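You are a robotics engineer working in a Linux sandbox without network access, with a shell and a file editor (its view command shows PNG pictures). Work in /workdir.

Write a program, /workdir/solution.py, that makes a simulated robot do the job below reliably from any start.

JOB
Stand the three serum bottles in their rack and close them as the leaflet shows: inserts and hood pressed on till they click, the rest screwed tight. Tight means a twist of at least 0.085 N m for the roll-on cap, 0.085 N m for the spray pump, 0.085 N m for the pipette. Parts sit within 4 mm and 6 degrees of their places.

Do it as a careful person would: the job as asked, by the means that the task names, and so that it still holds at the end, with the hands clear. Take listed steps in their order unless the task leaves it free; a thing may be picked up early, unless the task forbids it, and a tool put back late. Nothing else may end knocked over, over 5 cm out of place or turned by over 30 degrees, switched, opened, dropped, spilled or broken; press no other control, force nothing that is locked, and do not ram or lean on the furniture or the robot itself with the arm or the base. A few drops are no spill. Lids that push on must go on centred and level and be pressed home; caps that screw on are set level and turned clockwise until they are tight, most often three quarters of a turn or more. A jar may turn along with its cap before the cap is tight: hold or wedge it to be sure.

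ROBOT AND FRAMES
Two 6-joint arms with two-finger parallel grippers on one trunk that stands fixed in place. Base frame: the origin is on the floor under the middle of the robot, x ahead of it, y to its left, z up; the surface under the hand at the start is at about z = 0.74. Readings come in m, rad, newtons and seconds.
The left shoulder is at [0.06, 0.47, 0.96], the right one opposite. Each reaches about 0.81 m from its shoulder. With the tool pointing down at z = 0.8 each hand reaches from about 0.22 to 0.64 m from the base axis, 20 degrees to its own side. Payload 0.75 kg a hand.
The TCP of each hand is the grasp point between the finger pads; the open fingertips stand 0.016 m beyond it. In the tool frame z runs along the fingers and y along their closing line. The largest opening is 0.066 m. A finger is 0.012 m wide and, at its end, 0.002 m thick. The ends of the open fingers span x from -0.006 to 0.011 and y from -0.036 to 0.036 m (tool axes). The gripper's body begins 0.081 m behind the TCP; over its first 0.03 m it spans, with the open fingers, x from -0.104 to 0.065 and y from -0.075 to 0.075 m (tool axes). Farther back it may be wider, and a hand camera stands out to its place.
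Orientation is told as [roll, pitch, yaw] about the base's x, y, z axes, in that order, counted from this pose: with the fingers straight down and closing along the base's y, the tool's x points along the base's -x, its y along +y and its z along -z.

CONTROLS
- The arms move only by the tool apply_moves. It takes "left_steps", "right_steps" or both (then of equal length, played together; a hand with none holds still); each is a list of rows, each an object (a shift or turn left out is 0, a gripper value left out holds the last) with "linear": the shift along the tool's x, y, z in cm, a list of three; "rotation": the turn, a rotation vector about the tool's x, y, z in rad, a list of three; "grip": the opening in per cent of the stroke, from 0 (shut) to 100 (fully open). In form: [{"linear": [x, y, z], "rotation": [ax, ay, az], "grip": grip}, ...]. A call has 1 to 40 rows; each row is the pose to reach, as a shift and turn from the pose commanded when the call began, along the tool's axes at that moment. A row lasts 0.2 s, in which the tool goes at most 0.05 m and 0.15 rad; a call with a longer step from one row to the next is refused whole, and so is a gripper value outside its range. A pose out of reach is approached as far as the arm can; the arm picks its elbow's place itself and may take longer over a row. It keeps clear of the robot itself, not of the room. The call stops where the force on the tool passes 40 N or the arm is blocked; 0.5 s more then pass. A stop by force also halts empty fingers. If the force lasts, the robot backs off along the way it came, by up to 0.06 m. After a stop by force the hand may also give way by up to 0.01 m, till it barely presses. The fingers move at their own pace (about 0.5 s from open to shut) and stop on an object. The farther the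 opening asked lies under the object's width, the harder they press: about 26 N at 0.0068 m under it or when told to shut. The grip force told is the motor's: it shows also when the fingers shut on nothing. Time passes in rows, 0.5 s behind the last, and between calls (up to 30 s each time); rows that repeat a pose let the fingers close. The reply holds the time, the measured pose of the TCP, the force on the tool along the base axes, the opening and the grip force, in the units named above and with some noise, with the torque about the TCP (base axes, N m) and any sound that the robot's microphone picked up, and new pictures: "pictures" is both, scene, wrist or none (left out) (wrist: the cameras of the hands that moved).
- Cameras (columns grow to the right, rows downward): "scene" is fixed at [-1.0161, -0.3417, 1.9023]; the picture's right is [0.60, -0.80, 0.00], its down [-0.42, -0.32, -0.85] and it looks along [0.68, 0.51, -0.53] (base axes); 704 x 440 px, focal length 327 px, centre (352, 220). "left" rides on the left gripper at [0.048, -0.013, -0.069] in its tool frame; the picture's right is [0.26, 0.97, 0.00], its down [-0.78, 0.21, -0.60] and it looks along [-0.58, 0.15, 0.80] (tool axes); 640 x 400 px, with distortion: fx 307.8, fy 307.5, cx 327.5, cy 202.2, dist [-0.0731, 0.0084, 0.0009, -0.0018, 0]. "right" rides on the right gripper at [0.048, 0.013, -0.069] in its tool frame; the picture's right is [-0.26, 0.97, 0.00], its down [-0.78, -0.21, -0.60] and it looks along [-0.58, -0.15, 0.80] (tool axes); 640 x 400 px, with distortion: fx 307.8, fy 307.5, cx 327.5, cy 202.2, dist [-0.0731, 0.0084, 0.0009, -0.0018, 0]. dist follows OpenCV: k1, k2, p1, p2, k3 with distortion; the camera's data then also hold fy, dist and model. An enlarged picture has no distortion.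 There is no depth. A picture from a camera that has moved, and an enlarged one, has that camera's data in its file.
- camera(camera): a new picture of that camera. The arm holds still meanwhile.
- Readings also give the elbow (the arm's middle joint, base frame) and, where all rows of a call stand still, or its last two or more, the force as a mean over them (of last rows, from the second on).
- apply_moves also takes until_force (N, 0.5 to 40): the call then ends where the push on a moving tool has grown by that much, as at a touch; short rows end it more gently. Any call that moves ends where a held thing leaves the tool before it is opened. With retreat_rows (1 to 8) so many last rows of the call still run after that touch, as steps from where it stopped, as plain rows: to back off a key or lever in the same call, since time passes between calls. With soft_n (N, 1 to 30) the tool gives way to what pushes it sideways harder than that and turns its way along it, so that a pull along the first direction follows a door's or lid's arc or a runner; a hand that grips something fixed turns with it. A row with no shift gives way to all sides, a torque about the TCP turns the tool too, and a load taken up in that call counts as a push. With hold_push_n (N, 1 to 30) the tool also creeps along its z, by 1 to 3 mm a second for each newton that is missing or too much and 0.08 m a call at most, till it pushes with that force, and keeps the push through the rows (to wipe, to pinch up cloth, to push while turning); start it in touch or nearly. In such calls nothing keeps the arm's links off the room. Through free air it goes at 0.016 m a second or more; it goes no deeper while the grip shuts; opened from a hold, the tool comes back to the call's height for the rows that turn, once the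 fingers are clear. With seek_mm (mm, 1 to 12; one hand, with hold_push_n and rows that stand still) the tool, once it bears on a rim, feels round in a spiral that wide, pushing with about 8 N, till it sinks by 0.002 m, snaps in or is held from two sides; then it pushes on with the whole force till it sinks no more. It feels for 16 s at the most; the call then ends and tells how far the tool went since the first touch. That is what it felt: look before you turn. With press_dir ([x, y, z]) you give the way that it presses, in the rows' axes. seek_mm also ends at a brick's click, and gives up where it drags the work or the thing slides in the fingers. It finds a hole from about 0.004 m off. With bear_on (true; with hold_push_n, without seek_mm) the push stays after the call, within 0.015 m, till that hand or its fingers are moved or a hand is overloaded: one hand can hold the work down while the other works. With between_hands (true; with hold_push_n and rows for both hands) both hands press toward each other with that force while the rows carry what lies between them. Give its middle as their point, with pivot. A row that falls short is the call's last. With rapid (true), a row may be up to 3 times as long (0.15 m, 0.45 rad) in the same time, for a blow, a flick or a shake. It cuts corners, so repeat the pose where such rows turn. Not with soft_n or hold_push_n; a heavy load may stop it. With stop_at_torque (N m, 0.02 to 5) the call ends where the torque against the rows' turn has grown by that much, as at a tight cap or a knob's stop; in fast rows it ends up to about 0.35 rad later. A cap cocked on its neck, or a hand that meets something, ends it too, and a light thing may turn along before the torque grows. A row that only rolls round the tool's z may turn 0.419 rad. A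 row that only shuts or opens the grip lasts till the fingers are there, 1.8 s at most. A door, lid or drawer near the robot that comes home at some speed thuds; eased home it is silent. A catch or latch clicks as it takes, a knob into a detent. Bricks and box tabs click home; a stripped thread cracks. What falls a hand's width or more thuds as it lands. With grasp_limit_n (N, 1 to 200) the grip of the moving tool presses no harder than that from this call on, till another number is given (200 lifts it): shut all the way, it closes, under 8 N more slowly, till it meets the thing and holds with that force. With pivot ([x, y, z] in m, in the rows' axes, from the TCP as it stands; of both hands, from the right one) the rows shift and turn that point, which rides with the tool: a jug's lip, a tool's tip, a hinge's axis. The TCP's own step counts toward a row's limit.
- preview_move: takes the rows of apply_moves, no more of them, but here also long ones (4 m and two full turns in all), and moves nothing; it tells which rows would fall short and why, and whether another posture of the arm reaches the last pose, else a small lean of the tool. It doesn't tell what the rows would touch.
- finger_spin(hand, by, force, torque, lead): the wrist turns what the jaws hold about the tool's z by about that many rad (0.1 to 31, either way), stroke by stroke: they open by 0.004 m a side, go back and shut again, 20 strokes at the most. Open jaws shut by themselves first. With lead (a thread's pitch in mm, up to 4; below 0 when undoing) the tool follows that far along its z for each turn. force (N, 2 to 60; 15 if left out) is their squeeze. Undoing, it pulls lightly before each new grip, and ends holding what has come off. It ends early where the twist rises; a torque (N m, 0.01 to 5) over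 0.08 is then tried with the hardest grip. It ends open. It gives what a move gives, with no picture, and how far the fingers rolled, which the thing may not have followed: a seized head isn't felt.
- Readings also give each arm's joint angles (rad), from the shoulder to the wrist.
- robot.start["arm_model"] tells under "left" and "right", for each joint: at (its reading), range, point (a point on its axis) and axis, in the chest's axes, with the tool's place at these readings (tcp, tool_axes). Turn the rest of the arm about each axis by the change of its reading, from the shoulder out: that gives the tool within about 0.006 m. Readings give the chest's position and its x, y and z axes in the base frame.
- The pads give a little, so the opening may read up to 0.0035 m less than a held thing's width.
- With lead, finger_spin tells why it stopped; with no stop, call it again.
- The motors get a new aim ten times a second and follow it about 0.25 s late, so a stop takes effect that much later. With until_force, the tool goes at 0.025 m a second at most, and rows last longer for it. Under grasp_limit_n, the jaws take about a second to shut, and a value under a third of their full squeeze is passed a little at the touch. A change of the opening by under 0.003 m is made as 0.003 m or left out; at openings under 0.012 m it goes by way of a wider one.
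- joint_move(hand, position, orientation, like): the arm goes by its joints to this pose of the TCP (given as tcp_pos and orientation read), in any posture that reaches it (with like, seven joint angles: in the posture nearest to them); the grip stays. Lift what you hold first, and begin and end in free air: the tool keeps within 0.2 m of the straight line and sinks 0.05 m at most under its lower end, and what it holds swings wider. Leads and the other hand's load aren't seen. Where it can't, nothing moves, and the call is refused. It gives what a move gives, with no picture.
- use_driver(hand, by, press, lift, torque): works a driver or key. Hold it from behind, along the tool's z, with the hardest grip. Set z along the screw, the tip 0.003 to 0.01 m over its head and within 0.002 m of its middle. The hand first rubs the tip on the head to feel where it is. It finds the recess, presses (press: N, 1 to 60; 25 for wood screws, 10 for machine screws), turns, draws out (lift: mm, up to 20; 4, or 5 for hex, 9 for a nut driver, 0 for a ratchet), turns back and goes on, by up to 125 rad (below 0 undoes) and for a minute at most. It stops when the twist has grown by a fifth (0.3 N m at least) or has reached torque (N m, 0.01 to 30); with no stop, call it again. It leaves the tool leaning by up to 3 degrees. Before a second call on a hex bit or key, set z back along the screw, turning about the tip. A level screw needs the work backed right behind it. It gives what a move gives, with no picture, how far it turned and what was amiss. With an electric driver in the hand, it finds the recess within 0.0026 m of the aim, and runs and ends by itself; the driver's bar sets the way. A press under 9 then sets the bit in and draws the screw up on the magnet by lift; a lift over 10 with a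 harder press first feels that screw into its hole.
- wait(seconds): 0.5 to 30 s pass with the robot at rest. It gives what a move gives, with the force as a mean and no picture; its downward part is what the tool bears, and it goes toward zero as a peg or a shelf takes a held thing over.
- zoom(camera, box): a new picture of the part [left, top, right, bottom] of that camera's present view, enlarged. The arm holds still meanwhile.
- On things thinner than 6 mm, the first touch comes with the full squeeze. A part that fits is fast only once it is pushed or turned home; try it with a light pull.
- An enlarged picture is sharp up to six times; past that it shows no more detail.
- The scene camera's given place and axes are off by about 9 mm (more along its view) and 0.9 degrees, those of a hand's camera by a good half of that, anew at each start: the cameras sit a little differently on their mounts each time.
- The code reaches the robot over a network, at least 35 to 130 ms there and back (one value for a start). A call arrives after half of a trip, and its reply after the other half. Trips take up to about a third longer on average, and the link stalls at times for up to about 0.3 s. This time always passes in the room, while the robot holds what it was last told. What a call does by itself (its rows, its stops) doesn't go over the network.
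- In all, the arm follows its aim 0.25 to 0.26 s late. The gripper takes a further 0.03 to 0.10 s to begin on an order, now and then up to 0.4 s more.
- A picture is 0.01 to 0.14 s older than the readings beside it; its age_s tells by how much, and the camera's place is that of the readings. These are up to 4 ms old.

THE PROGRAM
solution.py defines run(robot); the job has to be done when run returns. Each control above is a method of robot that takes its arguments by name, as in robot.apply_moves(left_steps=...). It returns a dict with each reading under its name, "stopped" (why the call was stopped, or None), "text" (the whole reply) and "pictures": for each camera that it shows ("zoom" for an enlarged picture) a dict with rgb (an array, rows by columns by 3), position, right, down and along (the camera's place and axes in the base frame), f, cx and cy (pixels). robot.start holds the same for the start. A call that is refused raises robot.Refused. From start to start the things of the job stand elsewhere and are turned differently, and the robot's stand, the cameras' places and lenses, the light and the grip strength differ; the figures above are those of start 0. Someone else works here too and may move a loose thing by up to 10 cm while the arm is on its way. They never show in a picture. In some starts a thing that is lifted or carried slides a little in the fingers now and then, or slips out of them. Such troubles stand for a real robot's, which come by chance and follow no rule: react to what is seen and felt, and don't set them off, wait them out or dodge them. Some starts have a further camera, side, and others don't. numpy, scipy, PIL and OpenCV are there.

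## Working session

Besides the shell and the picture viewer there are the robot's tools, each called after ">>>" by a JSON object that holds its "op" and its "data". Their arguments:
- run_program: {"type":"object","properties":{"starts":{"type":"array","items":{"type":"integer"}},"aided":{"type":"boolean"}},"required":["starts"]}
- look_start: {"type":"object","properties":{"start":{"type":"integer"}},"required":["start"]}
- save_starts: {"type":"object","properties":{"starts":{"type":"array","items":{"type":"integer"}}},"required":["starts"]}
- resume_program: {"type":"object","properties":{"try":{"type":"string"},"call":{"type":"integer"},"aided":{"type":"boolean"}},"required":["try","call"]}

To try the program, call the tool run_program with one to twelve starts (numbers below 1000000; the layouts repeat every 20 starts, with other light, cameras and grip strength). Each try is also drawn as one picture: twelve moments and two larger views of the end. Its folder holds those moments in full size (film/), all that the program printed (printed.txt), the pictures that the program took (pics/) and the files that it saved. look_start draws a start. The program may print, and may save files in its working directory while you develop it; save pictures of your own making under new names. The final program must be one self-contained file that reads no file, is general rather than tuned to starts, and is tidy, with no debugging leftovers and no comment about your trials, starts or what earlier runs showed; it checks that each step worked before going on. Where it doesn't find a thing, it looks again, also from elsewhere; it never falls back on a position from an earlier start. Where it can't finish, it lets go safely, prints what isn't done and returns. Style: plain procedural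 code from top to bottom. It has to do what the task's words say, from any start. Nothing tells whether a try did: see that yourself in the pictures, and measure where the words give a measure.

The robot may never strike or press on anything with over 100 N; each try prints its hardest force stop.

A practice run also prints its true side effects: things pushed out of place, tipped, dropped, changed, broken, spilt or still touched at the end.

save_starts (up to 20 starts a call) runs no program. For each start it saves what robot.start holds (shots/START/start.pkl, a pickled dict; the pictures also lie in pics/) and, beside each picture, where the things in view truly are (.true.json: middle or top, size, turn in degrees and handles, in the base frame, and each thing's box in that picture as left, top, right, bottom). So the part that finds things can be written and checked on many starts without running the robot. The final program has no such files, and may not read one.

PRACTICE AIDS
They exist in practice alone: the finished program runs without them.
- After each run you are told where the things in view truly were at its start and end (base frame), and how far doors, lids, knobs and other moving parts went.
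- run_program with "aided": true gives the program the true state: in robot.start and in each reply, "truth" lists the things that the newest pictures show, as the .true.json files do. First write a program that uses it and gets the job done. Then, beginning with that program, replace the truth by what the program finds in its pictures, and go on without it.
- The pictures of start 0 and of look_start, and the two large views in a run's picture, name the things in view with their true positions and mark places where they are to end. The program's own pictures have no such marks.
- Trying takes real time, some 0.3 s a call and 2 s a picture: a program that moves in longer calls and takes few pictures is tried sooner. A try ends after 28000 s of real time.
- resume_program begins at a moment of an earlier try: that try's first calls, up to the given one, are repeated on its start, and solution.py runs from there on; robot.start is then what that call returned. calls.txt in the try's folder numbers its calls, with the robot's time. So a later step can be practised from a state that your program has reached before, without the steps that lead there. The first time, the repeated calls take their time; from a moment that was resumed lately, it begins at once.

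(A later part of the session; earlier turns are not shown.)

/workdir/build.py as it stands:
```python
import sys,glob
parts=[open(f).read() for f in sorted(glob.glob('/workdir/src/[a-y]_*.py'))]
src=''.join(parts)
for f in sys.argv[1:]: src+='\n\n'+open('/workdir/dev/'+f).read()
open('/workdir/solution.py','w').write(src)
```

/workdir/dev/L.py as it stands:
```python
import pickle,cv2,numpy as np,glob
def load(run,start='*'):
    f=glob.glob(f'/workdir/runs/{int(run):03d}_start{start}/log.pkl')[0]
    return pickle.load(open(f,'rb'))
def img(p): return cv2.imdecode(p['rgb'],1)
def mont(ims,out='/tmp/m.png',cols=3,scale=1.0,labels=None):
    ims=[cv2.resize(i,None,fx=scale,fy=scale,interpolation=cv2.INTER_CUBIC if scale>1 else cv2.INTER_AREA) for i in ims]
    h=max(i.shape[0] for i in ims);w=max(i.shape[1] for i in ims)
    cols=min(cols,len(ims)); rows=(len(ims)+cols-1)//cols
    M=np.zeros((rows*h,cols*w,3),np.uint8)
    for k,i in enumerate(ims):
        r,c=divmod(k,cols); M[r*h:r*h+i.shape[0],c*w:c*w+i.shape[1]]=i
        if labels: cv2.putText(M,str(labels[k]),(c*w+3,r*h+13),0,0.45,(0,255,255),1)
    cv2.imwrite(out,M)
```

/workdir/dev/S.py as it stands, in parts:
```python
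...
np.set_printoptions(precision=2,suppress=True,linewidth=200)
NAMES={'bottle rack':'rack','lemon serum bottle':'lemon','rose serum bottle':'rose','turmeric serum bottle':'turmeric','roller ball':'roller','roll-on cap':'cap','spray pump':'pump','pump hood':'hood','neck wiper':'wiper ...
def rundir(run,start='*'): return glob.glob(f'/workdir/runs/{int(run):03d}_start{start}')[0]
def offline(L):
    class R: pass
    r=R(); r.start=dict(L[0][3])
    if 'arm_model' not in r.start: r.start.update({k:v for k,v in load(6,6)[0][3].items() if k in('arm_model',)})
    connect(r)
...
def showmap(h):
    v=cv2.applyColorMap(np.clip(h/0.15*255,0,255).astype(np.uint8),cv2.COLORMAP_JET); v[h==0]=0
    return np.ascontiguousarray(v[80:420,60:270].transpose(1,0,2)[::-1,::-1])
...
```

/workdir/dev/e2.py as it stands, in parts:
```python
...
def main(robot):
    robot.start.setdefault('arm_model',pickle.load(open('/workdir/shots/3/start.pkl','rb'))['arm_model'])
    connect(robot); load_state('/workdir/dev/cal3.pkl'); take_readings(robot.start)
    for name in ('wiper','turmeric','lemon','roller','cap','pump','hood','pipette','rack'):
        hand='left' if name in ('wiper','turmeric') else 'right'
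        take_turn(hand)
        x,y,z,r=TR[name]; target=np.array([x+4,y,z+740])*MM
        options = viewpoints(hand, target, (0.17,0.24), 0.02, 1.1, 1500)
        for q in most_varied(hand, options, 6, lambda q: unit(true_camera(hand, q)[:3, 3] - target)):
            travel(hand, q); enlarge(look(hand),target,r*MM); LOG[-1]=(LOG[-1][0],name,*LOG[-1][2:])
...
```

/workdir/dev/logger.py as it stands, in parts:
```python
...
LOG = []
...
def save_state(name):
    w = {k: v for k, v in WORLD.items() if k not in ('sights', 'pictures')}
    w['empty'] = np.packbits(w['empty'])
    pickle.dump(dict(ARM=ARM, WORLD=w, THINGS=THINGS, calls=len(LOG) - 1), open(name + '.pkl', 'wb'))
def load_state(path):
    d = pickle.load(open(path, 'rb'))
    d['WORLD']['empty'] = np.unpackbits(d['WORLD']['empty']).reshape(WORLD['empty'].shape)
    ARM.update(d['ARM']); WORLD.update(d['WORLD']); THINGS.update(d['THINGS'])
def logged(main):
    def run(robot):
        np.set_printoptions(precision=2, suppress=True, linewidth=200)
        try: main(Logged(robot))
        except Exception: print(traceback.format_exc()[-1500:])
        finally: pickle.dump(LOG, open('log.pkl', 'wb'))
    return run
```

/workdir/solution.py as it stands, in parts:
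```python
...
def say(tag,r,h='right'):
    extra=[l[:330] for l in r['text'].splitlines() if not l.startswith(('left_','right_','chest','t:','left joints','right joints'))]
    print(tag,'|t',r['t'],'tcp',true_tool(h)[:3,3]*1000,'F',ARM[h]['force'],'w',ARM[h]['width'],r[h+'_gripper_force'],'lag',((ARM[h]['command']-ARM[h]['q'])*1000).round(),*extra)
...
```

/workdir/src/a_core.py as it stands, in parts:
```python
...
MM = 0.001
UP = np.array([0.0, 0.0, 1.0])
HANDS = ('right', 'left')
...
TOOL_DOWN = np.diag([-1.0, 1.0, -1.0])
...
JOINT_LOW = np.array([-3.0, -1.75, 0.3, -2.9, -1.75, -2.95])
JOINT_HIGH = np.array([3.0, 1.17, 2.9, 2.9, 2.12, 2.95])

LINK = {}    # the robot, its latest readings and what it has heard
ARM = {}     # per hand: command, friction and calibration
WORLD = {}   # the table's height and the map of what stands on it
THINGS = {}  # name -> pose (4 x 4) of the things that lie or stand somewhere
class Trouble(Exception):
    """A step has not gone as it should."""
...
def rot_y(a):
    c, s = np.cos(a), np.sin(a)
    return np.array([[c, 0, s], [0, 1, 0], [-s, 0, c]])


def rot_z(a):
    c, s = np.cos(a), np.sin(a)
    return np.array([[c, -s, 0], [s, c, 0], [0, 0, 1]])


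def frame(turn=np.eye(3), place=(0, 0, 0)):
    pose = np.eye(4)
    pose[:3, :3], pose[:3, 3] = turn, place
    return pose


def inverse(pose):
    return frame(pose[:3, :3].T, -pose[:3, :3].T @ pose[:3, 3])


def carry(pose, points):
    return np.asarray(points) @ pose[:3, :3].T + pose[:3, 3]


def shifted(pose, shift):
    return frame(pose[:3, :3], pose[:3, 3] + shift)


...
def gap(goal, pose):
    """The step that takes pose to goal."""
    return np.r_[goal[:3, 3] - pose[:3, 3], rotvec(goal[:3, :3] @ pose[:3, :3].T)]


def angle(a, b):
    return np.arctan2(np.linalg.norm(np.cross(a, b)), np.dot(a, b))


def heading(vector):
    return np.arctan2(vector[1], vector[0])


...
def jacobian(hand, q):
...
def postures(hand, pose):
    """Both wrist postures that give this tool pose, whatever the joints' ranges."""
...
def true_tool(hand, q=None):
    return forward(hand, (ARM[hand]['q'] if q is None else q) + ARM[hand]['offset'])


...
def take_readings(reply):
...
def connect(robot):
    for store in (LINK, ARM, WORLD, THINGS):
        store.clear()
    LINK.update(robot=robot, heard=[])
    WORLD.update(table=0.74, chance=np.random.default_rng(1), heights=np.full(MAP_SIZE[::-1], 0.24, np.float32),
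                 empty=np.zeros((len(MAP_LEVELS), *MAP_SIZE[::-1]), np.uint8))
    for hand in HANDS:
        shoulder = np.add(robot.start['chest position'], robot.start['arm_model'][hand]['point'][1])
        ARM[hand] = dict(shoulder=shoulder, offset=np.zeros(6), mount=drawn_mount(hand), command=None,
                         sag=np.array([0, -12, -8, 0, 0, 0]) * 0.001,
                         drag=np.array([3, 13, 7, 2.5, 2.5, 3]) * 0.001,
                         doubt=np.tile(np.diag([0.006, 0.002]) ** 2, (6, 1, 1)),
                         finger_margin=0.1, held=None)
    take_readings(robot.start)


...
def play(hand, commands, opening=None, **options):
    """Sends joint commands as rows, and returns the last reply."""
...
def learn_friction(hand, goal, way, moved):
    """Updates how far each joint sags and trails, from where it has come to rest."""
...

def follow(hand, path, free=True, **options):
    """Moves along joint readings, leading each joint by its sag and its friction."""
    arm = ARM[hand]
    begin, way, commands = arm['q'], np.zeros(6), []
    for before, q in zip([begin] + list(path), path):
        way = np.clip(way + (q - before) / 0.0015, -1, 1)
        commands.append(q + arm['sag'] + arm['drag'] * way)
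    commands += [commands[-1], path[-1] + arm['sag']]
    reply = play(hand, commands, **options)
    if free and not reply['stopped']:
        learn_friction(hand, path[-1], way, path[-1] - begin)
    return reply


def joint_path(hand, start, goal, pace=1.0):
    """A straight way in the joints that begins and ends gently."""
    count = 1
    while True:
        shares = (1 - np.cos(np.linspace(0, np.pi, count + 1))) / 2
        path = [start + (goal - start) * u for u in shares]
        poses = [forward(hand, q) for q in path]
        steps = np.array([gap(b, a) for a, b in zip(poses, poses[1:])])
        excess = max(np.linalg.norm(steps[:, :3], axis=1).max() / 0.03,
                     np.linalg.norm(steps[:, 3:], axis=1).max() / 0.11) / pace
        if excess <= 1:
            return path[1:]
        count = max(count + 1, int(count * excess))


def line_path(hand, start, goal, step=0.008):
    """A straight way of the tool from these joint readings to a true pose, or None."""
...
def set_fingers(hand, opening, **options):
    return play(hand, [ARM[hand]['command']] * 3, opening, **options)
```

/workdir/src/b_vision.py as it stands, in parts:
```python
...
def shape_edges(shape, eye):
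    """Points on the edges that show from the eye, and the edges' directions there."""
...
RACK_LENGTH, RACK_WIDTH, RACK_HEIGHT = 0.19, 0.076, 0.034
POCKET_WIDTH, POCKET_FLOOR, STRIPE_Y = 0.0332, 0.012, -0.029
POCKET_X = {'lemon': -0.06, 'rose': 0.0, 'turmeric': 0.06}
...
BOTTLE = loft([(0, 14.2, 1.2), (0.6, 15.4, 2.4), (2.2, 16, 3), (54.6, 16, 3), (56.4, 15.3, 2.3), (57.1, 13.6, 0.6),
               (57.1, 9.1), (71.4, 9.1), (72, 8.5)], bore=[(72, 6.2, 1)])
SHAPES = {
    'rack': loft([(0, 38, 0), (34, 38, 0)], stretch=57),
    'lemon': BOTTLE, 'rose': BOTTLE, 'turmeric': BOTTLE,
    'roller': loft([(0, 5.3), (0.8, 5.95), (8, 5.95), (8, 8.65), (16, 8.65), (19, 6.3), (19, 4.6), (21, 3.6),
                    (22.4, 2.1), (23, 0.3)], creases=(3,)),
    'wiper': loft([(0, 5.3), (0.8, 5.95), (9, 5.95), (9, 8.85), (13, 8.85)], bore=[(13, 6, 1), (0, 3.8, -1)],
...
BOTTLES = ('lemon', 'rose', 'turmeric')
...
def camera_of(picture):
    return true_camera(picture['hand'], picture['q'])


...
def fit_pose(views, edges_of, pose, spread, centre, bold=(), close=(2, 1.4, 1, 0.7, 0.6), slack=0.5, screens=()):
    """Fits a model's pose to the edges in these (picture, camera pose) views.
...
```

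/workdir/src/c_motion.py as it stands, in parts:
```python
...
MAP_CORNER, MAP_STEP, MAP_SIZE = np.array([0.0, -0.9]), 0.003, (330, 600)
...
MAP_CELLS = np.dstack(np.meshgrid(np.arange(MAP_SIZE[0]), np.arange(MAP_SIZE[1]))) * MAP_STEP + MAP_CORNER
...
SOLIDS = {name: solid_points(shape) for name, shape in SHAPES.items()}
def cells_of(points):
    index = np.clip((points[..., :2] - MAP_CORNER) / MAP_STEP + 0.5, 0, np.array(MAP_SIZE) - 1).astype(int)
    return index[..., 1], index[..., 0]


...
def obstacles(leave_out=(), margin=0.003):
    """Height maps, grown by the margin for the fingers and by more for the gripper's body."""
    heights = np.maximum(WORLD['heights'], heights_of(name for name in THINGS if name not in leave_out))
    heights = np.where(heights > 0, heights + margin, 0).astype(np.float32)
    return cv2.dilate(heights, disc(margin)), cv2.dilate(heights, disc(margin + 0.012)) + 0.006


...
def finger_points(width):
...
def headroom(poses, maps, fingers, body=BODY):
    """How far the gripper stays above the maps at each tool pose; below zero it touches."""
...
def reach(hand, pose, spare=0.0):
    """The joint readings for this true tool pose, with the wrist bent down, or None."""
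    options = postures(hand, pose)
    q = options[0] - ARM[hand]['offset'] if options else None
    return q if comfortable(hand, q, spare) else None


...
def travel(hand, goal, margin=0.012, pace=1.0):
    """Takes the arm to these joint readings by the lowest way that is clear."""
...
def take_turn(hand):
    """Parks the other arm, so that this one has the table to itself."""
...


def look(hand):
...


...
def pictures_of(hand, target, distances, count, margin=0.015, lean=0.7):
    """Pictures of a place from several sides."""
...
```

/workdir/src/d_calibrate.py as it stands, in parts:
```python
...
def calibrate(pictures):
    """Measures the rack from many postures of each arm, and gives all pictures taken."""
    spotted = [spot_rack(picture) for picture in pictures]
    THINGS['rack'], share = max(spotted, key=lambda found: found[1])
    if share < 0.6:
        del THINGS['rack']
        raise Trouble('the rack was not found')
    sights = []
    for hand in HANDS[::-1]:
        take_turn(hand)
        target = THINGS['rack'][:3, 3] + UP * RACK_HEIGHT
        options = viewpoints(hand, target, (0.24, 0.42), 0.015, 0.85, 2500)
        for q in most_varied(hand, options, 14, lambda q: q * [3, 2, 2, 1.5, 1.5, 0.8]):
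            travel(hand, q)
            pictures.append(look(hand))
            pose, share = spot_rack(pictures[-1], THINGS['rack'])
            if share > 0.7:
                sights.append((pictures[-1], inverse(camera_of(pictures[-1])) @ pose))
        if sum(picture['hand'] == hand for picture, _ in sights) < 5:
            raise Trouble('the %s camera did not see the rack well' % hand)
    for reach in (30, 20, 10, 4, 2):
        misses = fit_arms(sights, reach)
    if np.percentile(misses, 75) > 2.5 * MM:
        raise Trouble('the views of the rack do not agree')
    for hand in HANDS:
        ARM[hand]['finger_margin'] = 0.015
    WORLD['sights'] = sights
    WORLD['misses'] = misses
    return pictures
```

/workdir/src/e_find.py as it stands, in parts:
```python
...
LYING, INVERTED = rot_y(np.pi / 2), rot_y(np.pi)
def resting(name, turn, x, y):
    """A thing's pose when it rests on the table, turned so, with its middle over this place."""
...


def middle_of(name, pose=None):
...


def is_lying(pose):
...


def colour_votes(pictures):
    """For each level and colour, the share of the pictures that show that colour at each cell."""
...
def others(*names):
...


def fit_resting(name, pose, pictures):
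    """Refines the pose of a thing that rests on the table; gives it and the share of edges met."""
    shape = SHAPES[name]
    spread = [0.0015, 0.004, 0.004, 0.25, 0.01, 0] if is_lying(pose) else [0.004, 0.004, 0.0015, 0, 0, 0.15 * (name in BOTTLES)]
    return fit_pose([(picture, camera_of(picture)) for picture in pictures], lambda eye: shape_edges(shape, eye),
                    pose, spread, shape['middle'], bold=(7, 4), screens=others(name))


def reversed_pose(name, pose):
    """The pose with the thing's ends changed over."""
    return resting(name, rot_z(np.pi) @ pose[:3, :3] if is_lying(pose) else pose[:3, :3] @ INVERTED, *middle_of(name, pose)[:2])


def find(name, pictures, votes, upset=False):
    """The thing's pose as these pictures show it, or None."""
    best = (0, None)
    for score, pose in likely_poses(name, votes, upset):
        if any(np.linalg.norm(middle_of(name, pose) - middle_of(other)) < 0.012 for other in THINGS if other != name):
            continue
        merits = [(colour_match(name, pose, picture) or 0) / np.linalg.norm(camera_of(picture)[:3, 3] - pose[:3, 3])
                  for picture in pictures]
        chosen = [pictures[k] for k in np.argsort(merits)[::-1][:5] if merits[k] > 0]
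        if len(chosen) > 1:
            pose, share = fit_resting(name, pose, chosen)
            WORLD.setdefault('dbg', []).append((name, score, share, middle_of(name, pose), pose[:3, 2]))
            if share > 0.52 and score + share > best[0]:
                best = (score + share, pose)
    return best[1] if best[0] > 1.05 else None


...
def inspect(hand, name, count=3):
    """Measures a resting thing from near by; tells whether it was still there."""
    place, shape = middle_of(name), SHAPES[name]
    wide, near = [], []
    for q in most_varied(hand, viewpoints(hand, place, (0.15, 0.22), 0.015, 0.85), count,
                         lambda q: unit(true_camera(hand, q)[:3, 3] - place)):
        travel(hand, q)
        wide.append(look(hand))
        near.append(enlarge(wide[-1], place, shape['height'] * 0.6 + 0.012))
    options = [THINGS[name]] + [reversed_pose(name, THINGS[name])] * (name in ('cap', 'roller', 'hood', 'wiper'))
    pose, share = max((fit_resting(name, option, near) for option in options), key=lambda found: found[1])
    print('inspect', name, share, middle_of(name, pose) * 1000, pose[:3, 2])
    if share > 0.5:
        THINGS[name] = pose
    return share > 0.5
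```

```bash
cd /workdir
python3 - <<'E'
import re
p='/workdir/src/a_core.py'; s=open(p).read()
s=s.replace("""JOINT_HIGH = np.array([3.0, 1.17, 2.9, 2.9, 2.12, 2.95])
""","""JOINT_HIGH = np.array([3.0, 1.17, 2.9, 2.9, 2.12, 2.95])
STIFFNESS = np.array([43.0, 130.0, 160.0, 10.0, 37.0, 10.0])   # N m per rad
""")
old=s[s.index("def follow("):s.index("def joint_path(")]
new='''def follow(hand, path, push=None, **options):
    """Moves along joint readings, leading each joint by its sag and its friction.

    With push the tool is in touch, and the joints are led further to bear straight down with that force.
    """
    arm = ARM[hand]
    begin, way, commands = arm['q'], np.zeros(6), []
    lead = arm['sag'] - (push or 0) * jacobian(hand, begin)[2] / STIFFNESS
    for before, q in zip([begin] + list(path), path):
        way = np.clip(way + (q - before) / 0.0015, -1, 1)
        commands.append(q + lead + arm['drag'] * way)
    reply = play(hand, commands + [commands[-1], path[-1] + lead], **options)
    if push is None and not reply['stopped']:
        learn_friction(hand, path[-1], way, path[-1] - begin)
    return reply


'''
s=s.replace(old,new); open(p,'w').write(s)

p='/workdir/src/e_find.py'; s=open(p).read()
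s=s.replace("""    print('inspect', name, share, middle_of(name, pose) * 1000, pose[:3, 2])\n""","")
s=s.replace("""            WORLD.setdefault('dbg', []).append((name, score, share, middle_of(name, pose), pose[:3, 2]))\n""","")
open(p,'w').write(s)
p='/workdir/src/d_calibrate.py'; s=open(p).read()
s=s.replace("""    WORLD['sights'] = sights\n    WORLD['misses'] = misses\n""","")
open(p,'w').write(s)
E
cat > src/f_handle.py <<'E'


# ------------------------------------------------------------ fine movement

def slide(hand, goal, step=0.008, **options):
    """Moves the tool in a straight line to a true pose."""
    path = line_path(hand, ARM[hand]['q'], goal, step)
    if path is None:
        raise Trouble('the %s arm cannot reach there in a straight line' % hand)
    return follow(hand, path, **options)


def settle(hand, goal, point=(0, 0, 0), within=0.6 * MM, tries=10):
    """Edges the tool to a true pose, until this point of it is as near as asked; gives the miss."""
    for attempt in range(tries + 1):
        tool = true_tool(hand)
        miss = np.linalg.norm((carry(goal, point) - carry(tool, point)) * [1, 1, 0.4])
        if attempt == tries or miss < within * (1 + attempt / tries) and np.linalg.norm(gap(goal, tool)[3:]) < 0.02:
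            return miss
        slide(hand, goal)


def lower(hand, goal, most, step=0.004):
    """Lets the tool straight down to a true pose, or till it bears with this force; gives the height left."""
    push = 0
    while True:
        left = true_tool(hand)[2, 3] - goal[2, 3]
        if left < 0.5 * MM or push > most:
            return left
        slide(hand, shifted(goal, UP * max(left - step, -MM)), push=push)
        if true_tool(hand)[2, 3] - goal[2, 3] > left - 0.7 * MM:
            push += 1.5


# ------------------------------------------------------------ taking hold

# How each thing is held (mm): the height of the grasp on its axis, how far the fingertips reach past
# that point, and the thing's width there.
HOLDS = {'lemon': (50, 14, 32), 'rose': (50, 14, 32), 'turmeric': (50, 14, 32), 'roller': (13.5, 6, 17.3),
         'wiper': (11, 5, 17.7), 'cap': (21, 11, 25), 'pump': (56, 9, 25.1), 'hood': (17, 11, 23.2),
         'pipette': (57.5, 9, 24.9)}
FINGER_ROOM = 0.006
APPROACH = 0.045


def grasp(name, tilt, lying=False):
    """The tool's pose in a thing's frame, tilted from its axis with the camera's side toward its top."""
    height, past, width = np.array(HOLDS[name]) * MM
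    if lying:
        past = min(past, (width / 2 - 1.6 * MM - 5.4 * MM * abs(np.cos(tilt))) / abs(np.sin(tilt)))
    turn = rot_y(tilt) @ TOOL_DOWN
    return frame(turn, UP * height - turn @ [3 * MM, 0, 0.016 - past])


def grasps(name, pose):
    """The grasps that suit a thing which rests in this pose."""
    tilts = (45, 50, 55, 60, 75, 90) if is_lying(pose) else (0, 10, 20, 30, 45) if pose[2, 2] > 0 else (135,)
    return [grasp(name, np.radians(tilt), is_lying(pose)) for tilt in sorted({s * t for t in tilts for s in (1, -1)})]


def opening_for(name):
    return HOLDS[name][2] * MM + 2 * FINGER_ROOM


def backed_off(pose, distance):
    return shifted(pose, -pose[:3, 2] * distance)


def strain(hand, q):
    """How awkward a posture is."""
    tool = true_tool(hand, q)
    return (angle(tool[:3, 2], -UP) + 0.3 * abs(q[3]) + 0.15 * abs(q[5])
            + 2 * max(0.9 - q[2], 0) + 2 * max(0.55 - q[4], 0))


def best_stance(hand, name, pose, hold, maps, lift):
    """The best way to hold a thing at this pose, so that the hand can leave backward and upward.

    Gives its strain and the thing's pose, spun about its axis to suit; or infinity and None.
    """
    step = 180 if is_lying(pose) else 90 if name in BOTTLES else 15
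    fingers, found = finger_points(opening_for(name)), []
    for spin in np.radians(np.arange(0, 360, step)):
        spun = pose @ frame(rot_z(spin))
        q = reach(hand, spun @ hold, 0.06) if (spun @ hold)[2, 2] < -0.35 else None
        if q is not None:
            found.append((strain(hand, q), spun))
    best = (np.inf, None)
    for cost, spun in sorted(found, key=lambda option: option[0]):
        tool = spun @ hold
        ways = [tool, backed_off(tool, 0.02), backed_off(tool, APPROACH), shifted(tool, UP * lift)]
        if cost < best[0] and all(reach(hand, way, 0.03) is not None for way in ways[2:]):
            rooms = [headroom(ways, heights, fingers).min() for heights in maps]
            if rooms[0] > 0 and cost + 0.4 * (rooms[1] < 0) < best[0]:
                best = (cost + 0.4 * (rooms[1] < 0), spun)
    return best


def maps_without(*names):
    """The obstacles but for these things, with the least margin and with a generous one."""
    return obstacles(names, 0.003), obstacles(names, 0.009)


def held_things():
    return [(SHAPES[arm['held']], true_tool(hand) @ arm['grip']) for hand, arm in ARM.items() if arm['held']]


def measure_held(hand, picture):
    """Measures how the held thing sits in the fingers; gives the share of its edges that were met."""
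    arm = ARM[hand]
    shape = SHAPES[arm['held']]
    arm['grip'], share = fit_pose([(picture, arm['mount'])], lambda eye: shape_edges(shape, eye), arm['grip'],
                                  [0.003, 0.0005, 0.003, 0.012, 0.12, 0.012], UP * HOLDS[arm['held']][0] * MM,
                                  bold=(5, 2.5), close=(1.4, 1, 0.7, 0.5, 0.5), slack=0)
    return share


def pick(hand, name, hold):
    """Takes a resting thing with this grasp, and lifts it."""
    arm = ARM[hand]
    take_turn(hand)
    _, pose = best_stance(hand, name, THINGS[name], hold, maps_without(name), 0.03)
    if pose is None:
        raise Trouble('the %s cannot be reached' % name)
    set_fingers(hand, opening_for(name))
    travel(hand, reach(hand, backed_off(pose @ hold, APPROACH)))
    for distance in (0.02, 0):
        pose, share = fit_pose([(picture, camera_of(picture)) for picture in [look(hand)]],
                               lambda eye: shape_edges(SHAPES[name], eye), pose, resting_spread(name, pose) / 2,
                               SHAPES[name]['middle'], bold=(3,), screens=others(name))
        note('approach', name, share, pose)
        if share < 0.4:
            del THINGS[name]
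            raise Trouble('the %s is no longer where it was' % name)
        slide(hand, backed_off(pose @ hold, distance + 0.004))
    note('settle', settle(hand, pose @ hold, within=0.9 * MM))
    set_fingers(hand, 0)
    del THINGS[name]
    if abs(arm['width'] + MM - HOLDS[name][2] * MM) > 3 * MM:
        set_fingers(hand, opening_for(name))
        raise Trouble('the fingers missed the %s' % name)
    arm.update(held=name, grip=inverse(true_tool(hand)) @ pose)
    arm['grip'][1, 3] -= carry(arm['grip'], UP * HOLDS[name][0] * MM)[1]
    slide(hand, shifted(pose @ hold, UP * 0.03))
    before = arm['grip']
    share = measure_held(hand, look(hand))
    note('held', arm['width'], share, gap(arm['grip'] @ frame(place=UP * HOLDS[name][0] * MM), before @ frame(place=UP * HOLDS[name][0] * MM)) * 1000)


def let_go(hand):
    """Opens the fingers and draws them back."""
    arm = ARM[hand]
    name, arm['held'] = arm['held'], None
    tool = true_tool(hand)
    follow(hand, [arm['q']], push=0)
    set_fingers(hand, opening_for(name))
    slide(hand, backed_off(tool, APPROACH))
E
cat > src/g_steps.py <<'E'


# ------------------------------------------------------- where things belong

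# Each part's host, and its height in the host's frame when it is home (mm).
HOMES = {'roller': ('lemon', 64), 'wiper': ('turmeric', 63), 'cap': ('lemon', 57.5), 'pump': ('rose', 12),
         'hood': ('pump', 63.9), 'pipette': ('turmeric', 11)}
# How far above its home each thing is as its lower end, and then its collar, begins to enter (mm).
ENTRIES = {'lemon': (22,), 'rose': (22,), 'turmeric': (22,), 'roller': (8,), 'wiper': (9,), 'cap': (29.5, 20),
           'pump': (60, 14.5), 'hood': (21.6, 6.8), 'pipette': (65, 18.3)}
BOTTLE_OF = {'roller': 'lemon', 'cap': 'lemon', 'pump': 'rose', 'hood': 'rose', 'wiper': 'turmeric',
             'pipette': 'turmeric', **{name: name for name in BOTTLES}}
HOVER = 0.014


def home(name):
    """The pose in which a thing is to end."""
    if name in BOTTLES:
        return THINGS['rack'] @ frame(place=(POCKET_X[name], 0, POCKET_FLOOR))
    host, height = HOMES[name]
    return frame(THINGS['rack'][:3, :3], carry(THINGS[host], UP * height * MM))


def stack(name):
    """The things that stand in the same pocket as this one is to."""
    return [other for other in WORLD['placed'] if BOTTLE_OF[other] == BOTTLE_OF[name]]


def stance_at_home(hand, name, hold, maps):
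    return best_stance(hand, name, home(name), hold, maps, ENTRIES[name][0] * MM + HOVER)


def best_plan(name, pose, finishes, maps):
    """The least strain with which a thing can go from this pose to its home, the hand and the grasp."""
    best = (np.inf, None, None)
    for cost, hand, hold in finishes:
        if cost < best[0]:
            cost += best_stance(hand, name, pose, hold, maps, 0.03)[0]
            best = min(best, (cost, hand, hold), key=lambda plan: plan[0])
    return best


def finishes_for(name, pose):
    """The hands and grasps that suit a thing resting like this and can put it home, with their strain."""
    maps = maps_without(name, *stack(name))
    found = [(stance_at_home(hand, name, hold, maps)[0], hand, hold) for hand in HANDS for hold in grasps(name, pose)]
    return sorted((option for option in found if option[0] < np.inf), key=lambda option: option[0])


def refit_rack(picture, name):
    """Measures the rack, and the bottle under the hand, as this picture shows them."""
    views = [(picture, camera_of(picture))]
    pose, share = fit_pose(views, rack_edges, THINGS['rack'], [0.004, 0.004, 0.002, 0.004, 0.004, 0.04],
                           UP * RACK_HEIGHT, bold=(8, 4), screens=others('rack') + held_things())
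    note('rack', share, gap(pose, THINGS['rack']) * 1000)
    if share > 0.5:
        move_things(['rack'] + WORLD['placed'], pose)
    bottle = BOTTLE_OF[name]
    if bottle in WORLD['placed']:
        pose, met = fit_pose(views, lambda eye: shape_edges(BOTTLE, eye), THINGS[bottle],
                             [0.001, 0.001, 0.0005, 0.004, 0.004, 0.015], UP * 0.06, bold=(3,),
                             close=(1.4, 1, 0.7, 0.6), screens=others(bottle) + held_things())
        note('bottle', met, (carry(pose, UP * .072) - carry(home(bottle), UP * .072)) * 1000)
        if met > 0.5:
            move_things(stack(bottle), pose)
        share = max(share, met)
    return share


def move_things(names, pose):
    """Gives the first of these things a new pose, and lets the others go along."""
    change = pose @ inverse(THINGS[names[0]])
    for name in names:
        THINGS[name] = change @ THINGS[name]


def set_on(hand, most=5):
    """Lets the held thing down toward its home; gives how far above it the thing has come to rest."""
    arm = ARM[hand]
    name = arm['held']
    _, pose = stance_at_home(hand, name, inverse(arm['grip']), maps_without(*stack(name)))
    if pose is None:
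        raise Trouble('the %s cannot be put in its place as it is held' % name)
    spin = inverse(home(name)) @ pose

    def tool_at(height):
        return shifted(home(name) @ spin, UP * height) @ inverse(arm['grip'])

    travel(hand, reach(hand, tool_at(ENTRIES[name][0] * MM + HOVER)))
    for stage, entry in enumerate(np.array(ENTRIES[name]) * MM):
        for clear in (0.008, 0.002)[stage > 0:]:
            picture = look(hand)
            note('grip', measure_held(hand, picture), carry(arm['grip'], UP * HOLDS[name][0] * MM) * 1000)
            refit_rack(picture, name)
            if stage:
                lower(hand, tool_at(entry + clear), 0)
            else:
                slide(hand, tool_at(entry + clear))
        note('settle', settle(hand, tool_at(entry + clear), carry(arm['grip'], UP * (ENTRIES[name][0] * MM - entry))))
    left = lower(hand, tool_at(0), most)
    note('left', left * 1000, arm['force'])
    return left
E
python3 - <<'E'
p='/workdir/src/e_find.py'; s=open(p).read()
old=s[s.index("def fit_resting("):s.index("def reversed_pose(")]
new='''def resting_spread(name, pose):
    """How far the pose of a resting thing may be off, along and about its own axes."""
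    if is_lying(pose):
        return np.array([0.0015, 0.004, 0.004, 0.25, 0.01, 0])
    return np.array([0.004, 0.004, 0.0015, 0, 0, 0.15 * (name in BOTTLES)])


def fit_resting(name, pose, pictures):
    """Refines the pose of a thing that rests on the table; gives it and the share of edges met."""
    shape = SHAPES[name]
    return fit_pose([(picture, camera_of(picture)) for picture in pictures], lambda eye: shape_edges(shape, eye),
                    pose, resting_spread(name, pose), shape['middle'], bold=(7, 4), screens=others(name))


'''
s=s.replace(old,new); open(p,'w').write(s)
E
cat > dev/xp.py <<'E'
TN={'rack':'bottle rack','lemon':'lemon serum','rose':'rose serum','turmeric':'turmeric serum','roller':'roller ball','cap':'roll-on cap','pump':'spray pump','hood':'pump hood','wiper':'neck wiper','pipette':'pipette'}
def truth(name):
    for t in LINK['reply'].get('truth') or []:
        if t['name'].startswith(TN[name]) and 'block' not in t['name']: return '%s@%s y%d t%d'%(name,(np.array(t['centre'])*1000).round().astype(int).tolist(),t['yaw'],t['tilt'])
    return name+'@?'
def _f(a):
    if isinstance(a,float): return '%.2f'%a if abs(a)>=0.1 else '%.4f'%a
    if isinstance(a,np.ndarray): return str((a[:3,3]*1000 if a.shape==(4,4) else a).round(1).tolist()).replace(' ','')
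    return str(a)
def note(*a): print('#%d'%(len(LOG)-1),*[_f(x) for x in a])
def resume(robot,path):
    robot.start.setdefault('arm_model',pickle.load(open('/workdir/shots/3/start.pkl','rb'))['arm_model'])
    connect(robot); load_state(path); take_readings(robot.start); WORLD.setdefault('placed',[])
def extra(r): return ' '.join(l[:400] for l in r['text'].splitlines() if not l.startswith(('left_','right_','chest','t:','left joints','right joints')))
def say(tag,h='right',*names):
    r=LINK['reply']; note(tag,'z',true_tool(h)[2,3]*1000,'F',ARM[h]['force'],'T',np.array(r[h+'_torque'])*100,'w',ARM[h]['width'],'lag',((ARM[h]['command']-ARM[h]['q']-ARM[h]['sag'])*1000).round(),*[truth(n) for n in names],extra(r))
def xfetch(name):
    cost,hand,hold=best_plan(name,THINGS[name],finishes_for(name,THINGS[name]),maps_without(name)); note('plan',name,cost,hand)
    take_turn(hand); inspect(hand,name)
    cost,hand,hold=best_plan(name,THINGS[name],finishes_for(name,THINGS[name]),maps_without(name)); note('plan',name,cost,hand,np.degrees(np.arctan2(-hold[0,2],-hold[2,2])))
    pick(hand,name,hold); return hand
def xput(name):
    h=xfetch(name); left=set_on(h); say('down',h,name); THINGS[name]=shifted(home(name),UP*left*(name not in BOTTLES)); WORLD['placed'].append(name); let_go(h); look(h); say('free',h,name,BOTTLE_OF[name]); return h
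E
sed -i "s/    LINK.update(robot=robot, heard=\[\])/    LINK.update(robot=robot, heard=[])/; s/WORLD.update(table=0.74, chance/WORLD.update(table=0.74, placed=[], chance/" src/a_core.py
cat > dev/p1.py <<'E'
from S import *
exec(open('xp.py').read())
L=load(8,3); offline(L); load_state('sv3.pkl')
t=time.time()
for n in BOTTLES+('roller','wiper','cap','pump','hood','pipette'):
    f=finishes_for(n,THINGS[n]); c,h,hold=best_plan(n,THINGS[n],f,maps_without(n))
    print(n,[(round(c,2),h[0],round(np.degrees(np.arctan2(-g[0,2],-g[2,2])))) for c,h,g in f][:8],'->',c,h,hold is not None and np.degrees(np.arctan2(-hold[0,2],-hold[2,2])),round(time.time()-t,1))
    THINGS[n]=home(n); WORLD['placed'].append(n)
E
cd dev; python3 p1.py | sed 's/np.float64//g'
```

```text
lemon [((0.19), 'r', 0), ((0.4), 'r', 10), ((0.41), 'r', 20), ((0.45), 'r', -10), ((0.56), 'r', -20), ((0.8), 'r', 30), ((1.0), 'r', -30), ((1.32), 'r', -45)] -> 0.22899331201215456 right -0.0 0.0
rose [((0.18), 'r', 0), ((0.38), 'r', 10), ((0.42), 'r', -10), ((0.58), 'r', 20), ((0.7), 'r', -20), ((0.78), 'r', 30), ((0.99), 'r', -30), ((1.96), 'r', 45)] -> 0.19071855340942884 right -0.0 0.1
turmeric [((0.16), 'r', 0), ((0.36), 'r', 10), ((0.4), 'r', -10), ((0.65), 'r', 20), ((0.67), 'r', -20), ((1.3), 'r', -30), ((1.43), 'r', 30), ((1.79), 'r', 45)] -> 3.159286496801878 right -45.0 0.1
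roller [((1.07), 'r', 45), ((1.18), 'r', 50), ((1.28), 'r', 55), ((1.32), 'r', -45), ((1.42), 'r', -50), ((1.61), 'r', 60), ((1.63), 'r', -55), ((1.84), 'r', -60)] -> inf None False 0.1
wiper [((0.01), 'r', 0), ((0.19), 'r', -10), ((0.25), 'r', 10), ((0.38), 'r', -20), ((0.57), 'r', 20), ((0.82), 'r', 30), ((0.85), 'r', -30), ((1.17), 'r', 45)] -> 1.3939360882320448 right -29.999999999999996 0.2
cap [((1.07), 'r', 45), ((1.18), 'r', 50), ((1.28), 'r', 55), ((1.32), 'r', -45), ((1.43), 'r', -50), ((1.63), 'r', -55), ((1.69), 'r', 60), ((1.96), 'r', -60)] -> inf None False 0.3
pump [((1.35), 'r', 45), ((1.45), 'r', 50), ((1.45), 'r', -45), ((1.56), 'r', 55), ((1.61), 'r', -50), ((1.76), 'r', 60), ((1.76), 'r', -55), ((1.9), 'r', -60)] -> inf None False 0.3
hood [((0.02), 'r', 0), ((0.19), 'r', -10), ((0.19), 'r', 10), ((0.37), 'r', -20), ((0.44), 'r', 20), ((0.79), 'r', 30), ((0.86), 'r', -30), ((1.15), 'r', 45)] -> 0.025952194796927817 right -0.0 0.4
pipette [((1.18), 'r', 45), ((1.28), 'r', 50), ((1.31), 'r', -45), ((1.39), 'r', 55), ((1.42), 'r', -50), ((1.52), 'r', 60), ((1.53), 'r', -55), ((1.54), 'l', -50)] -> inf None False 0.4
```

```bash
cd /workdir/dev; cat > p2.py <<'E'
from S import *
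exec(open('xp.py').read())
L=load(8,3); offline(L); load_state('sv3.pkl')
for n in BOTTLES: THINGS[n]=home(n); WORLD['placed'].append(n)
for n in ('cap','pump','pipette'):
    maps=maps_without(n); T=THINGS[n]; print(n,middle_of(n)*1000,np.degrees(heading(T[:3,2])))
    for t in (45,55,-45,-55,-60):
        for sp in (0,np.pi):
            tool=T@frame(rot_z(sp))@grasp(n,np.radians(t),True)
            if tool[2,2]>-0.35: continue
            qs=postures('right',tool); fingers=finger_points(opening_for(n))
            print('  ',t,qs[0] if qs else None,reach('right',tool,0.06) is not None,reach('right',backed_off(tool,0.045),0.03) is not None,[(headroom([tool],m,fingers)[0]*1000).round(1) for m in (maps[0],(maps[0][0],maps[0][1]*0))])
E
python3 p2.py | sed 's/np.float64//g'
```

```text
cap [ 580.13 -215.52  751.62] 67.39071353898508
   45 None False False [(-149.0), (-21.3)]
   55 None False False [(-116.3), (0.5)]
   -45 None False False [(-169.9), (-30.6)]
   -55 None False False [(-141.2), (-14.0)]
   -60 None False False [(-120.8), (0.7)]
pump [ 382.43 -239.26  752.63] -82.12200495198263
   45 [ 0.21  0.61  2.08  1.22  0.85 -2.53] True True [(-69.3), (-19.1)]
   55 [ 0.29  0.55  2.08  1.05  0.72 -2.31] True True [(-53.5), (1.9)]
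   -45 [0.2  0.63 2.08 1.22 0.85 0.6 ] True True [(-59.1), (-32.0)]
   -55 [0.28 0.56 2.08 1.06 0.72 0.81] True True [(-37.1), (-12.1)]
   -60 [0.32 0.53 2.07 0.94 0.66 0.96] True True [(-26.2), (2.1)]
pipette [489.74 -32.56 751.45] -114.47253071480847
   45 [ 0.7   0.89  1.42  1.24  0.32 -1.55] True True [(-65.0), (0.9)]
   55 [ 0.73  0.91  1.28  0.55  0.45 -0.86] True True [(-32.8), (0.7)]
   -45 [0.7  0.89 1.44 1.3  0.32 1.53] True True [(-94.0), (-1.0)]
   -55 [0.72 0.9  1.3  0.58 0.44 2.25] True True [(-69.9), (0.9)]
   -60 [0.73 0.93 1.22 0.38 0.55 2.45] True True [(-57.9), (0.9)]
```

```bash
cd /workdir; python3 - <<'E'
p='/workdir/src/f_handle.py'; s=open(p).read()
s=s.replace("(45, 50, 55, 60, 75, 90)","(45, 50, 55, 60, 65, 75, 90)")
open(p,'w').write(s)
p='/workdir/src/e_find.py'; s=open(p).read()
s+='''

SURVEY = [np.array([x, y]) for y in (-0.58, -0.44, -0.3, -0.16, -0.02, 0.1, 0.24) for x in (0.35, 0.53, 0.66)]


def nearer_hand(place):
    return 'left' if place[1] > 0.03 else 'right'


def survey(spots):
    """Pictures of these spots on the table, each from two sides."""
    pictures = []
    for spot in spots:
        take_turn(nearer_hand(spot))
        pictures += pictures_of(nearer_hand(spot), np.r_[spot, WORLD['table'] + 0.01], (0.25, 0.3), 2, 0.03, 0.55)
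    return pictures


def forget(name):
    WORLD['last_seen'][name] = middle_of(name)[:2]
    del THINGS[name]


def locate(name):
    """Measures where a loose thing is now; if it has gone, looks for it in widening circles."""
    pictures, left = [], SURVEY
    for radius in (0, 0.14, 0.26, 2):
        if name not in THINGS and radius:
            last = WORLD['last_seen'].get(name, np.array([0.45, -0.15]))
            pictures += survey([spot for spot in left if np.linalg.norm(spot - last) < radius])
            left = [spot for spot in left if np.linalg.norm(spot - last) >= radius]
            pose = find(name, pictures, colour_votes(pictures), upset=True)
            if pose is not None:
                THINGS[name] = pose
        if name in THINGS:
            take_turn(nearer_hand(middle_of(name)))
            if inspect(nearer_hand(middle_of(name)), name):
                return
            forget(name)
    raise Trouble('the %s was not found' % name)
'''
open(p,'w').write(s)
p='/workdir/src/f_handle.py'; s=open(p).read()
s=s.replace("""            del THINGS[name]
            raise""","""            forget(name)
            raise""").replace("""    del THINGS[name]
    if abs""","""    forget(name)
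    if abs""")
open(p,'w').write(s)
p='/workdir/src/g_steps.py'; s=open(p).read()
s=s.replace('''def refit_rack(''','''def best_relay(name, carriers):
    """The best free place and turn in which to put a thing down, so that it can be taken anew from there.

    carriers lists the (strain, hand, grasp) with which it can be brought. Gives the whole strain, the
    hand, the grasp and the pose.
    """
    chance, maps = WORLD['chance'], maps_without(name)
    room = cv2.distanceTransform(((maps[0][0] == 0) & (WORLD['top'] > 0)).astype(np.uint8), cv2.DIST_L2, 3) * MAP_STEP
    places = MAP_CELLS[(room > 0.03) & (np.abs(MAP_CELLS[..., 1] + 0.1) < 0.45)]
    turn = np.eye(3) if WORLD['upright'][name] else LYING
    finishes = finishes_for(name, frame(turn))[:6]
    best = (np.inf, None, None, None)
    for place in chance.permutation(places)[:700]:
        pose = resting(name, rot_z(chance.uniform(0, 2 * np.pi)) @ turn, *place)
        spare = room[cells_of(carry(pose, SOLIDS[name][::7]))].min()
        if spare < 0.015:
            continue
        cost = best_plan(name, pose, finishes, maps)[0] + 20 * max(0.045 - spare, 0)
        for effort, hand, hold in carriers:
            if cost + effort < best[0]:
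                whole = cost + effort + best_stance(hand, name, pose, hold, maps, 0.03)[0]
                best = min(best, (whole, hand, hold, pose), key=lambda option: option[0])
    return best


def lay_down(hand, pose):
    """Puts the held thing on the table in this pose."""
    arm = ARM[hand]
    name = arm['held']
    _, pose = best_stance(hand, name, pose, inverse(arm['grip']), maps_without(), 0.03)
    if pose is None:
        raise Trouble('the %s cannot be put down as it is held' % name)
    travel(hand, reach(hand, shifted(pose @ inverse(arm['grip']), UP * 0.03)))
    measure_held(hand, look(hand))
    goal = pose @ inverse(arm['grip'])
    slide(hand, shifted(goal, UP * 0.005))
    lower(hand, shifted(goal, -UP * 0.003), 1)
    THINGS[name] = resting(name, pose[:3, :3], *middle_of(name, true_tool(hand) @ arm['grip'])[:2])
    let_go(hand)


def fetch(name):
    """Takes a thing so that it can go to its home, putting it down once on the way if need be."""
    for relays in range(3):
        locate(name)
        pose, maps = THINGS[name], maps_without(name)
        cost, hand, hold = best_plan(name, pose, finishes_for(name, pose), maps)
        note('direct', name, cost, hand, hold is not None and np.degrees(np.arctan2(-hold[0, 2], -hold[2, 2])))
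        WORLD['upright'][name] = pose[2, 2] > 0.7
        if cost > (np.inf if relays else 2.4 if is_lying(pose) else 1.2) or hand is None:
            carriers = [(best_stance(side, name, pose, way, maps, 0.03)[0], side, way)
                        for side in HANDS for way in grasps(name, pose)]
            whole, carrier, way, place = best_relay(name, sorted(carriers, key=lambda option: option[0])[:8])
            note('relay', whole, carrier, place, place is not None and np.degrees(heading(place[:3, 2])))
            if whole + 0.2 < cost:
                pick(carrier, name, way)
                lay_down(carrier, place)
                continue
        if hand is not None:
            pick(hand, name, hold)
            return hand
    raise Trouble('the %s cannot be taken in a way that suits' % name)


def refit_rack(''')
open(p,'w').write(s)
E
sed -i "s/placed=\[\], chance/placed=[], last_seen={}, upright={}, chance/" src/a_core.py
python3 - <<'E'
p='/workdir/dev/xp.py'; s=open(p).read()
s=s[:s.index('def xfetch')]+'''def xput(name):
    h=fetch(name); left=set_on(h); say('down',h,name); THINGS[name]=shifted(home(name),UP*left*(name not in BOTTLES)); WORLD['placed'].append(name); let_go(h); look(h); say('free',h,name,BOTTLE_OF[name]); return h
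'''
open(p,'w').write(s)
E
cat > dev/p1.py <<'E'
from S import *
exec(open('xp.py').read())
L=load(8,3); offline(L); load_state('sv3.pkl')
t=time.time()
for n in BOTTLES+('roller','wiper','cap','pump','hood','pipette'):
    pose=THINGS[n]; maps=maps_without(n)
    f=finishes_for(n,THINGS[n]); c,h,hold=best_plan(n,THINGS[n],f,maps); WORLD['upright'][n]=pose[2,2]>.7
    carriers = [(best_stance(side, n, pose, way, maps, 0.03)[0], side, way) for side in HANDS for way in grasps(n, pose)]
    whole, carrier, way, place = best_relay(n, sorted(carriers, key=lambda option: option[0])[:8])
    note(n,c,h,'relay',whole,carrier,place,np.degrees(heading(place[:3,2])),np.degrees(np.arctan2(-way[0,2],-way[2,2])),round(time.time()-t,1))
    THINGS[n]=home(n); WORLD['placed'].append(n)
E
cd dev; python3 p1.py; cd ..; cat > dev/e7.py <<'E'
def main(robot):
    resume(robot,'/workdir/dev/sv3.pkl')
    for n in BOTTLES:
        xput(n)
    save_state('st'); print('saved',len(LOG)-1)
run=logged(main)
E
python3 build.py logger.py xp.py e7.py
```

```text
#-1 lemon 0.23 right relay 0.24 right [429.0,-516.0,740.1] 0.0000 -0.0000 1.70
#-1 rose 0.19 right relay 0.20 right [375.0,-495.0,740.1] 0.0000 -0.0000 3.40
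#-1 turmeric 3.16 right relay 0.65 left [360.0,3.0,740.1] 0.0000 -10.00 5.10Traceback (most recent call last):
  File "/workdir/dev/p1.py", line 10, in <module>
    note(n,c,h,'relay',whole,carrier,place,np.degrees(heading(place[:3,2])),np.degrees(np.arctan2(-way[0,2],-way[2,2])),round(time.time()-t,1))
                                                              ~~~~~^^^^^^
TypeError: 'NoneType' object is not subscriptable
```

```bash
cd /workdir/dev; cat > p2.py <<'E'
from S import *
exec(open('xp.py').read())
L=load(8,3); offline(L); load_state('sv3.pkl')
for n in BOTTLES: THINGS[n]=home(n); WORLD['placed'].append(n)
n='roller'
maps=maps_without(n); T=THINGS[n]; print(n,middle_of(n)*1000,np.degrees(heading(T[:3,2])))
for t in (65,75,90,-90,-75,-65):
        for sp in (0,np.pi):
            tool=T@frame(rot_z(sp))@grasp(n,np.radians(t),True)
            if tool[2,2]>-0.35: continue
            qs=postures('right',tool); fingers=finger_points(opening_for(n))
            print('  ',t,qs[0] if qs else None,reach('right',tool,0.06) is not None,reach('right',backed_off(tool,0.045),0.03) is not None,[(headroom([tool],m,fingers)[0]*1000).round(1) for m in (maps[0],(maps[0][0],maps[0][1]*0))])
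mont([showmap(maps[0][0]),showmap(WORLD['top']*0.1)],scale=2)
E
python3 p2.py | sed 's/np.float64//g'
```

```text
roller [ 577.25 -125.23  747.82] 29.943157711691345
   65 None False False [(-145.0), (-0.7)]
   75 None False False [(-95.2), (0.5)]
   90 None False False [(-34.6), (1.6)]
   -90 None False False [(-140.6), (1.6)]
   -75 None False False [(-213.7), (0.6)]
   -65 None False False [(-258.3), (-13.0)]
```

View /tmp/m.png

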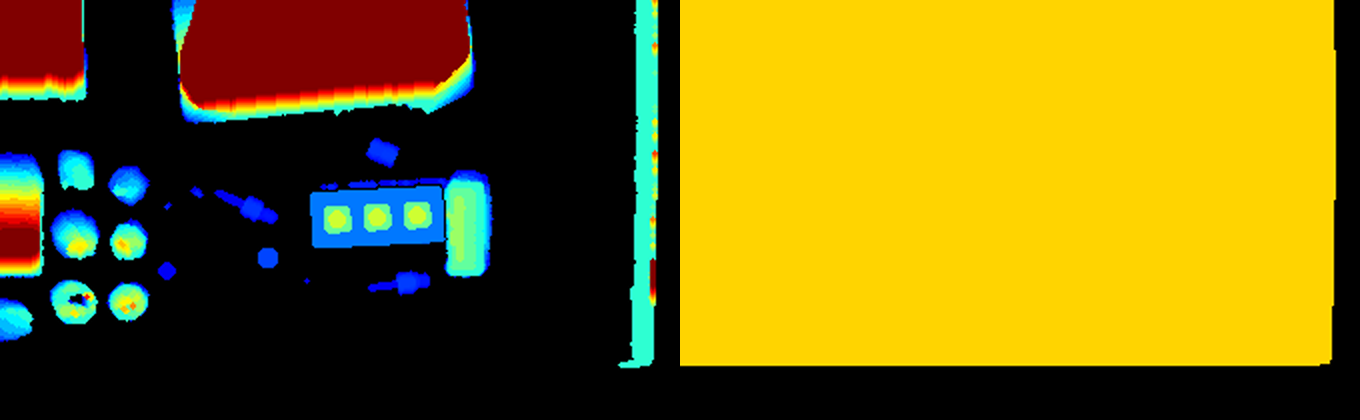

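```bash
cd /workdir; python3 - <<'E'
import json,glob
seen={}
for s in range(20):
    for f in glob.glob(f'shots/{s}/pics/*.true.json'):
        d=json.load(open(f)); d=d if isinstance(d,list) else d.get('things',d)
        for t in d:
            if isinstance(t,dict): seen.setdefault(t['name'],{})[s]=t
for n,v in seen.items():
    t=list(v.values())[0]
    print(n,len(v),t['size'],'top %.3f'%max(u['foot_top_z'][1] for u in v.values()),sorted({u['tilt'] for u in v.values()}), 'x %.2f..%.2f y %.2f..%.2f'%tuple(f(u['centre'][k] for u in v.values()) for k in (0,1) for f in (min,max)))
E
```

```text
bottle rack 20 [0.19, 0.076, 0.034] top 0.774 [0] x 0.44..0.62 y -0.24..0.06
lemon serum bottle 20 [0.032, 0.032, 0.072] top 0.812 [0] x 0.31..0.65 y -0.40..0.11
rose serum bottle 20 [0.032, 0.032, 0.072] top 0.812 [0] x 0.32..0.58 y -0.25..0.10
turmeric serum bottle 20 [0.032, 0.032, 0.072] top 0.812 [0] x 0.31..0.62 y -0.28..0.08
roller ball 16 [0.017, 0.017, 0.023] top 0.757 [90] x 0.28..0.59 y -0.35..0.04
roll-on cap 20 [0.025, 0.025, 0.034] top 0.765 [90] x 0.28..0.60 y -0.46..0.06
spray pump 18 [0.025, 0.025, 0.086] top 0.765 [90] x 0.30..0.61 y -0.33..-0.06
pump hood 19 [0.023, 0.023, 0.026] top 0.767 [0] x 0.29..0.67 y -0.41..0.06
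neck wiper 14 [0.018, 0.018, 0.013] top 0.753 [0] x 0.29..0.50 y -0.27..0.11
pipette 20 [0.025, 0.025, 0.094] top 0.765 [90] x 0.29..0.68 y -0.50..0.02
honey pot 19 [0.044, 0.044, 0.052] top 0.792 [0] x 0.30..0.45 y 0.07..0.17
flour pot 19 [0.04, 0.04, 0.046] top 0.786 [0] x 0.39..0.54 y 0.07..0.17
juice beaker 20 [0.054, 0.054, 0.05] top 0.790 [0] x 0.30..0.45 y 0.14..0.24
pipette block 20 [0.044, 0.13, 0.052] top 0.792 [0] x 0.41..0.56 y -0.44..-0.34
strainer 19 [0.058, 0.058, 0.02] top 0.760 [0] x 0.40..0.55 y 0.14..0.24
cork stopper 17 [0.04, 0.04, 0.021] top 0.761 [0] x 0.47..0.62 y 0.07..0.17
reamer cone 5 [0.036, 0.036, 0.049] top 0.789 [0] x 0.50..0.55 y 0.20..0.24
serum leaflet 1 [0.42, 0.193, 0.265] top 1.005 [0] x 0.70..0.70 y -0.23..-0.23
cut lemon 7 [0.054, 0.054, 0.034] top 0.774 [0] x 0.33..0.42 y 0.30..0.35
spoon rest 1 [0.178, 0.036, 0.014] top 0.754 [0] x 0.33..0.33 y 0.55..0.55
paste bowl 1 [0.114, 0.112, 0.048] top 0.788 [0] x 0.45..0.45 y 0.69..0.69
mask board 1 [0.284, 0.156, 0.04] top 0.780 [0] x 0.47..0.47 y 0.45..0.45
round brush 1 [0.016, 0.016, 0.131] top 0.876 [0] x 0.57..0.57 y 0.66..0.66
tool block 1 [0.11, 0.044, 0.04] top 0.780 [0] x 0.57..0.57 y 0.69..0.69
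```

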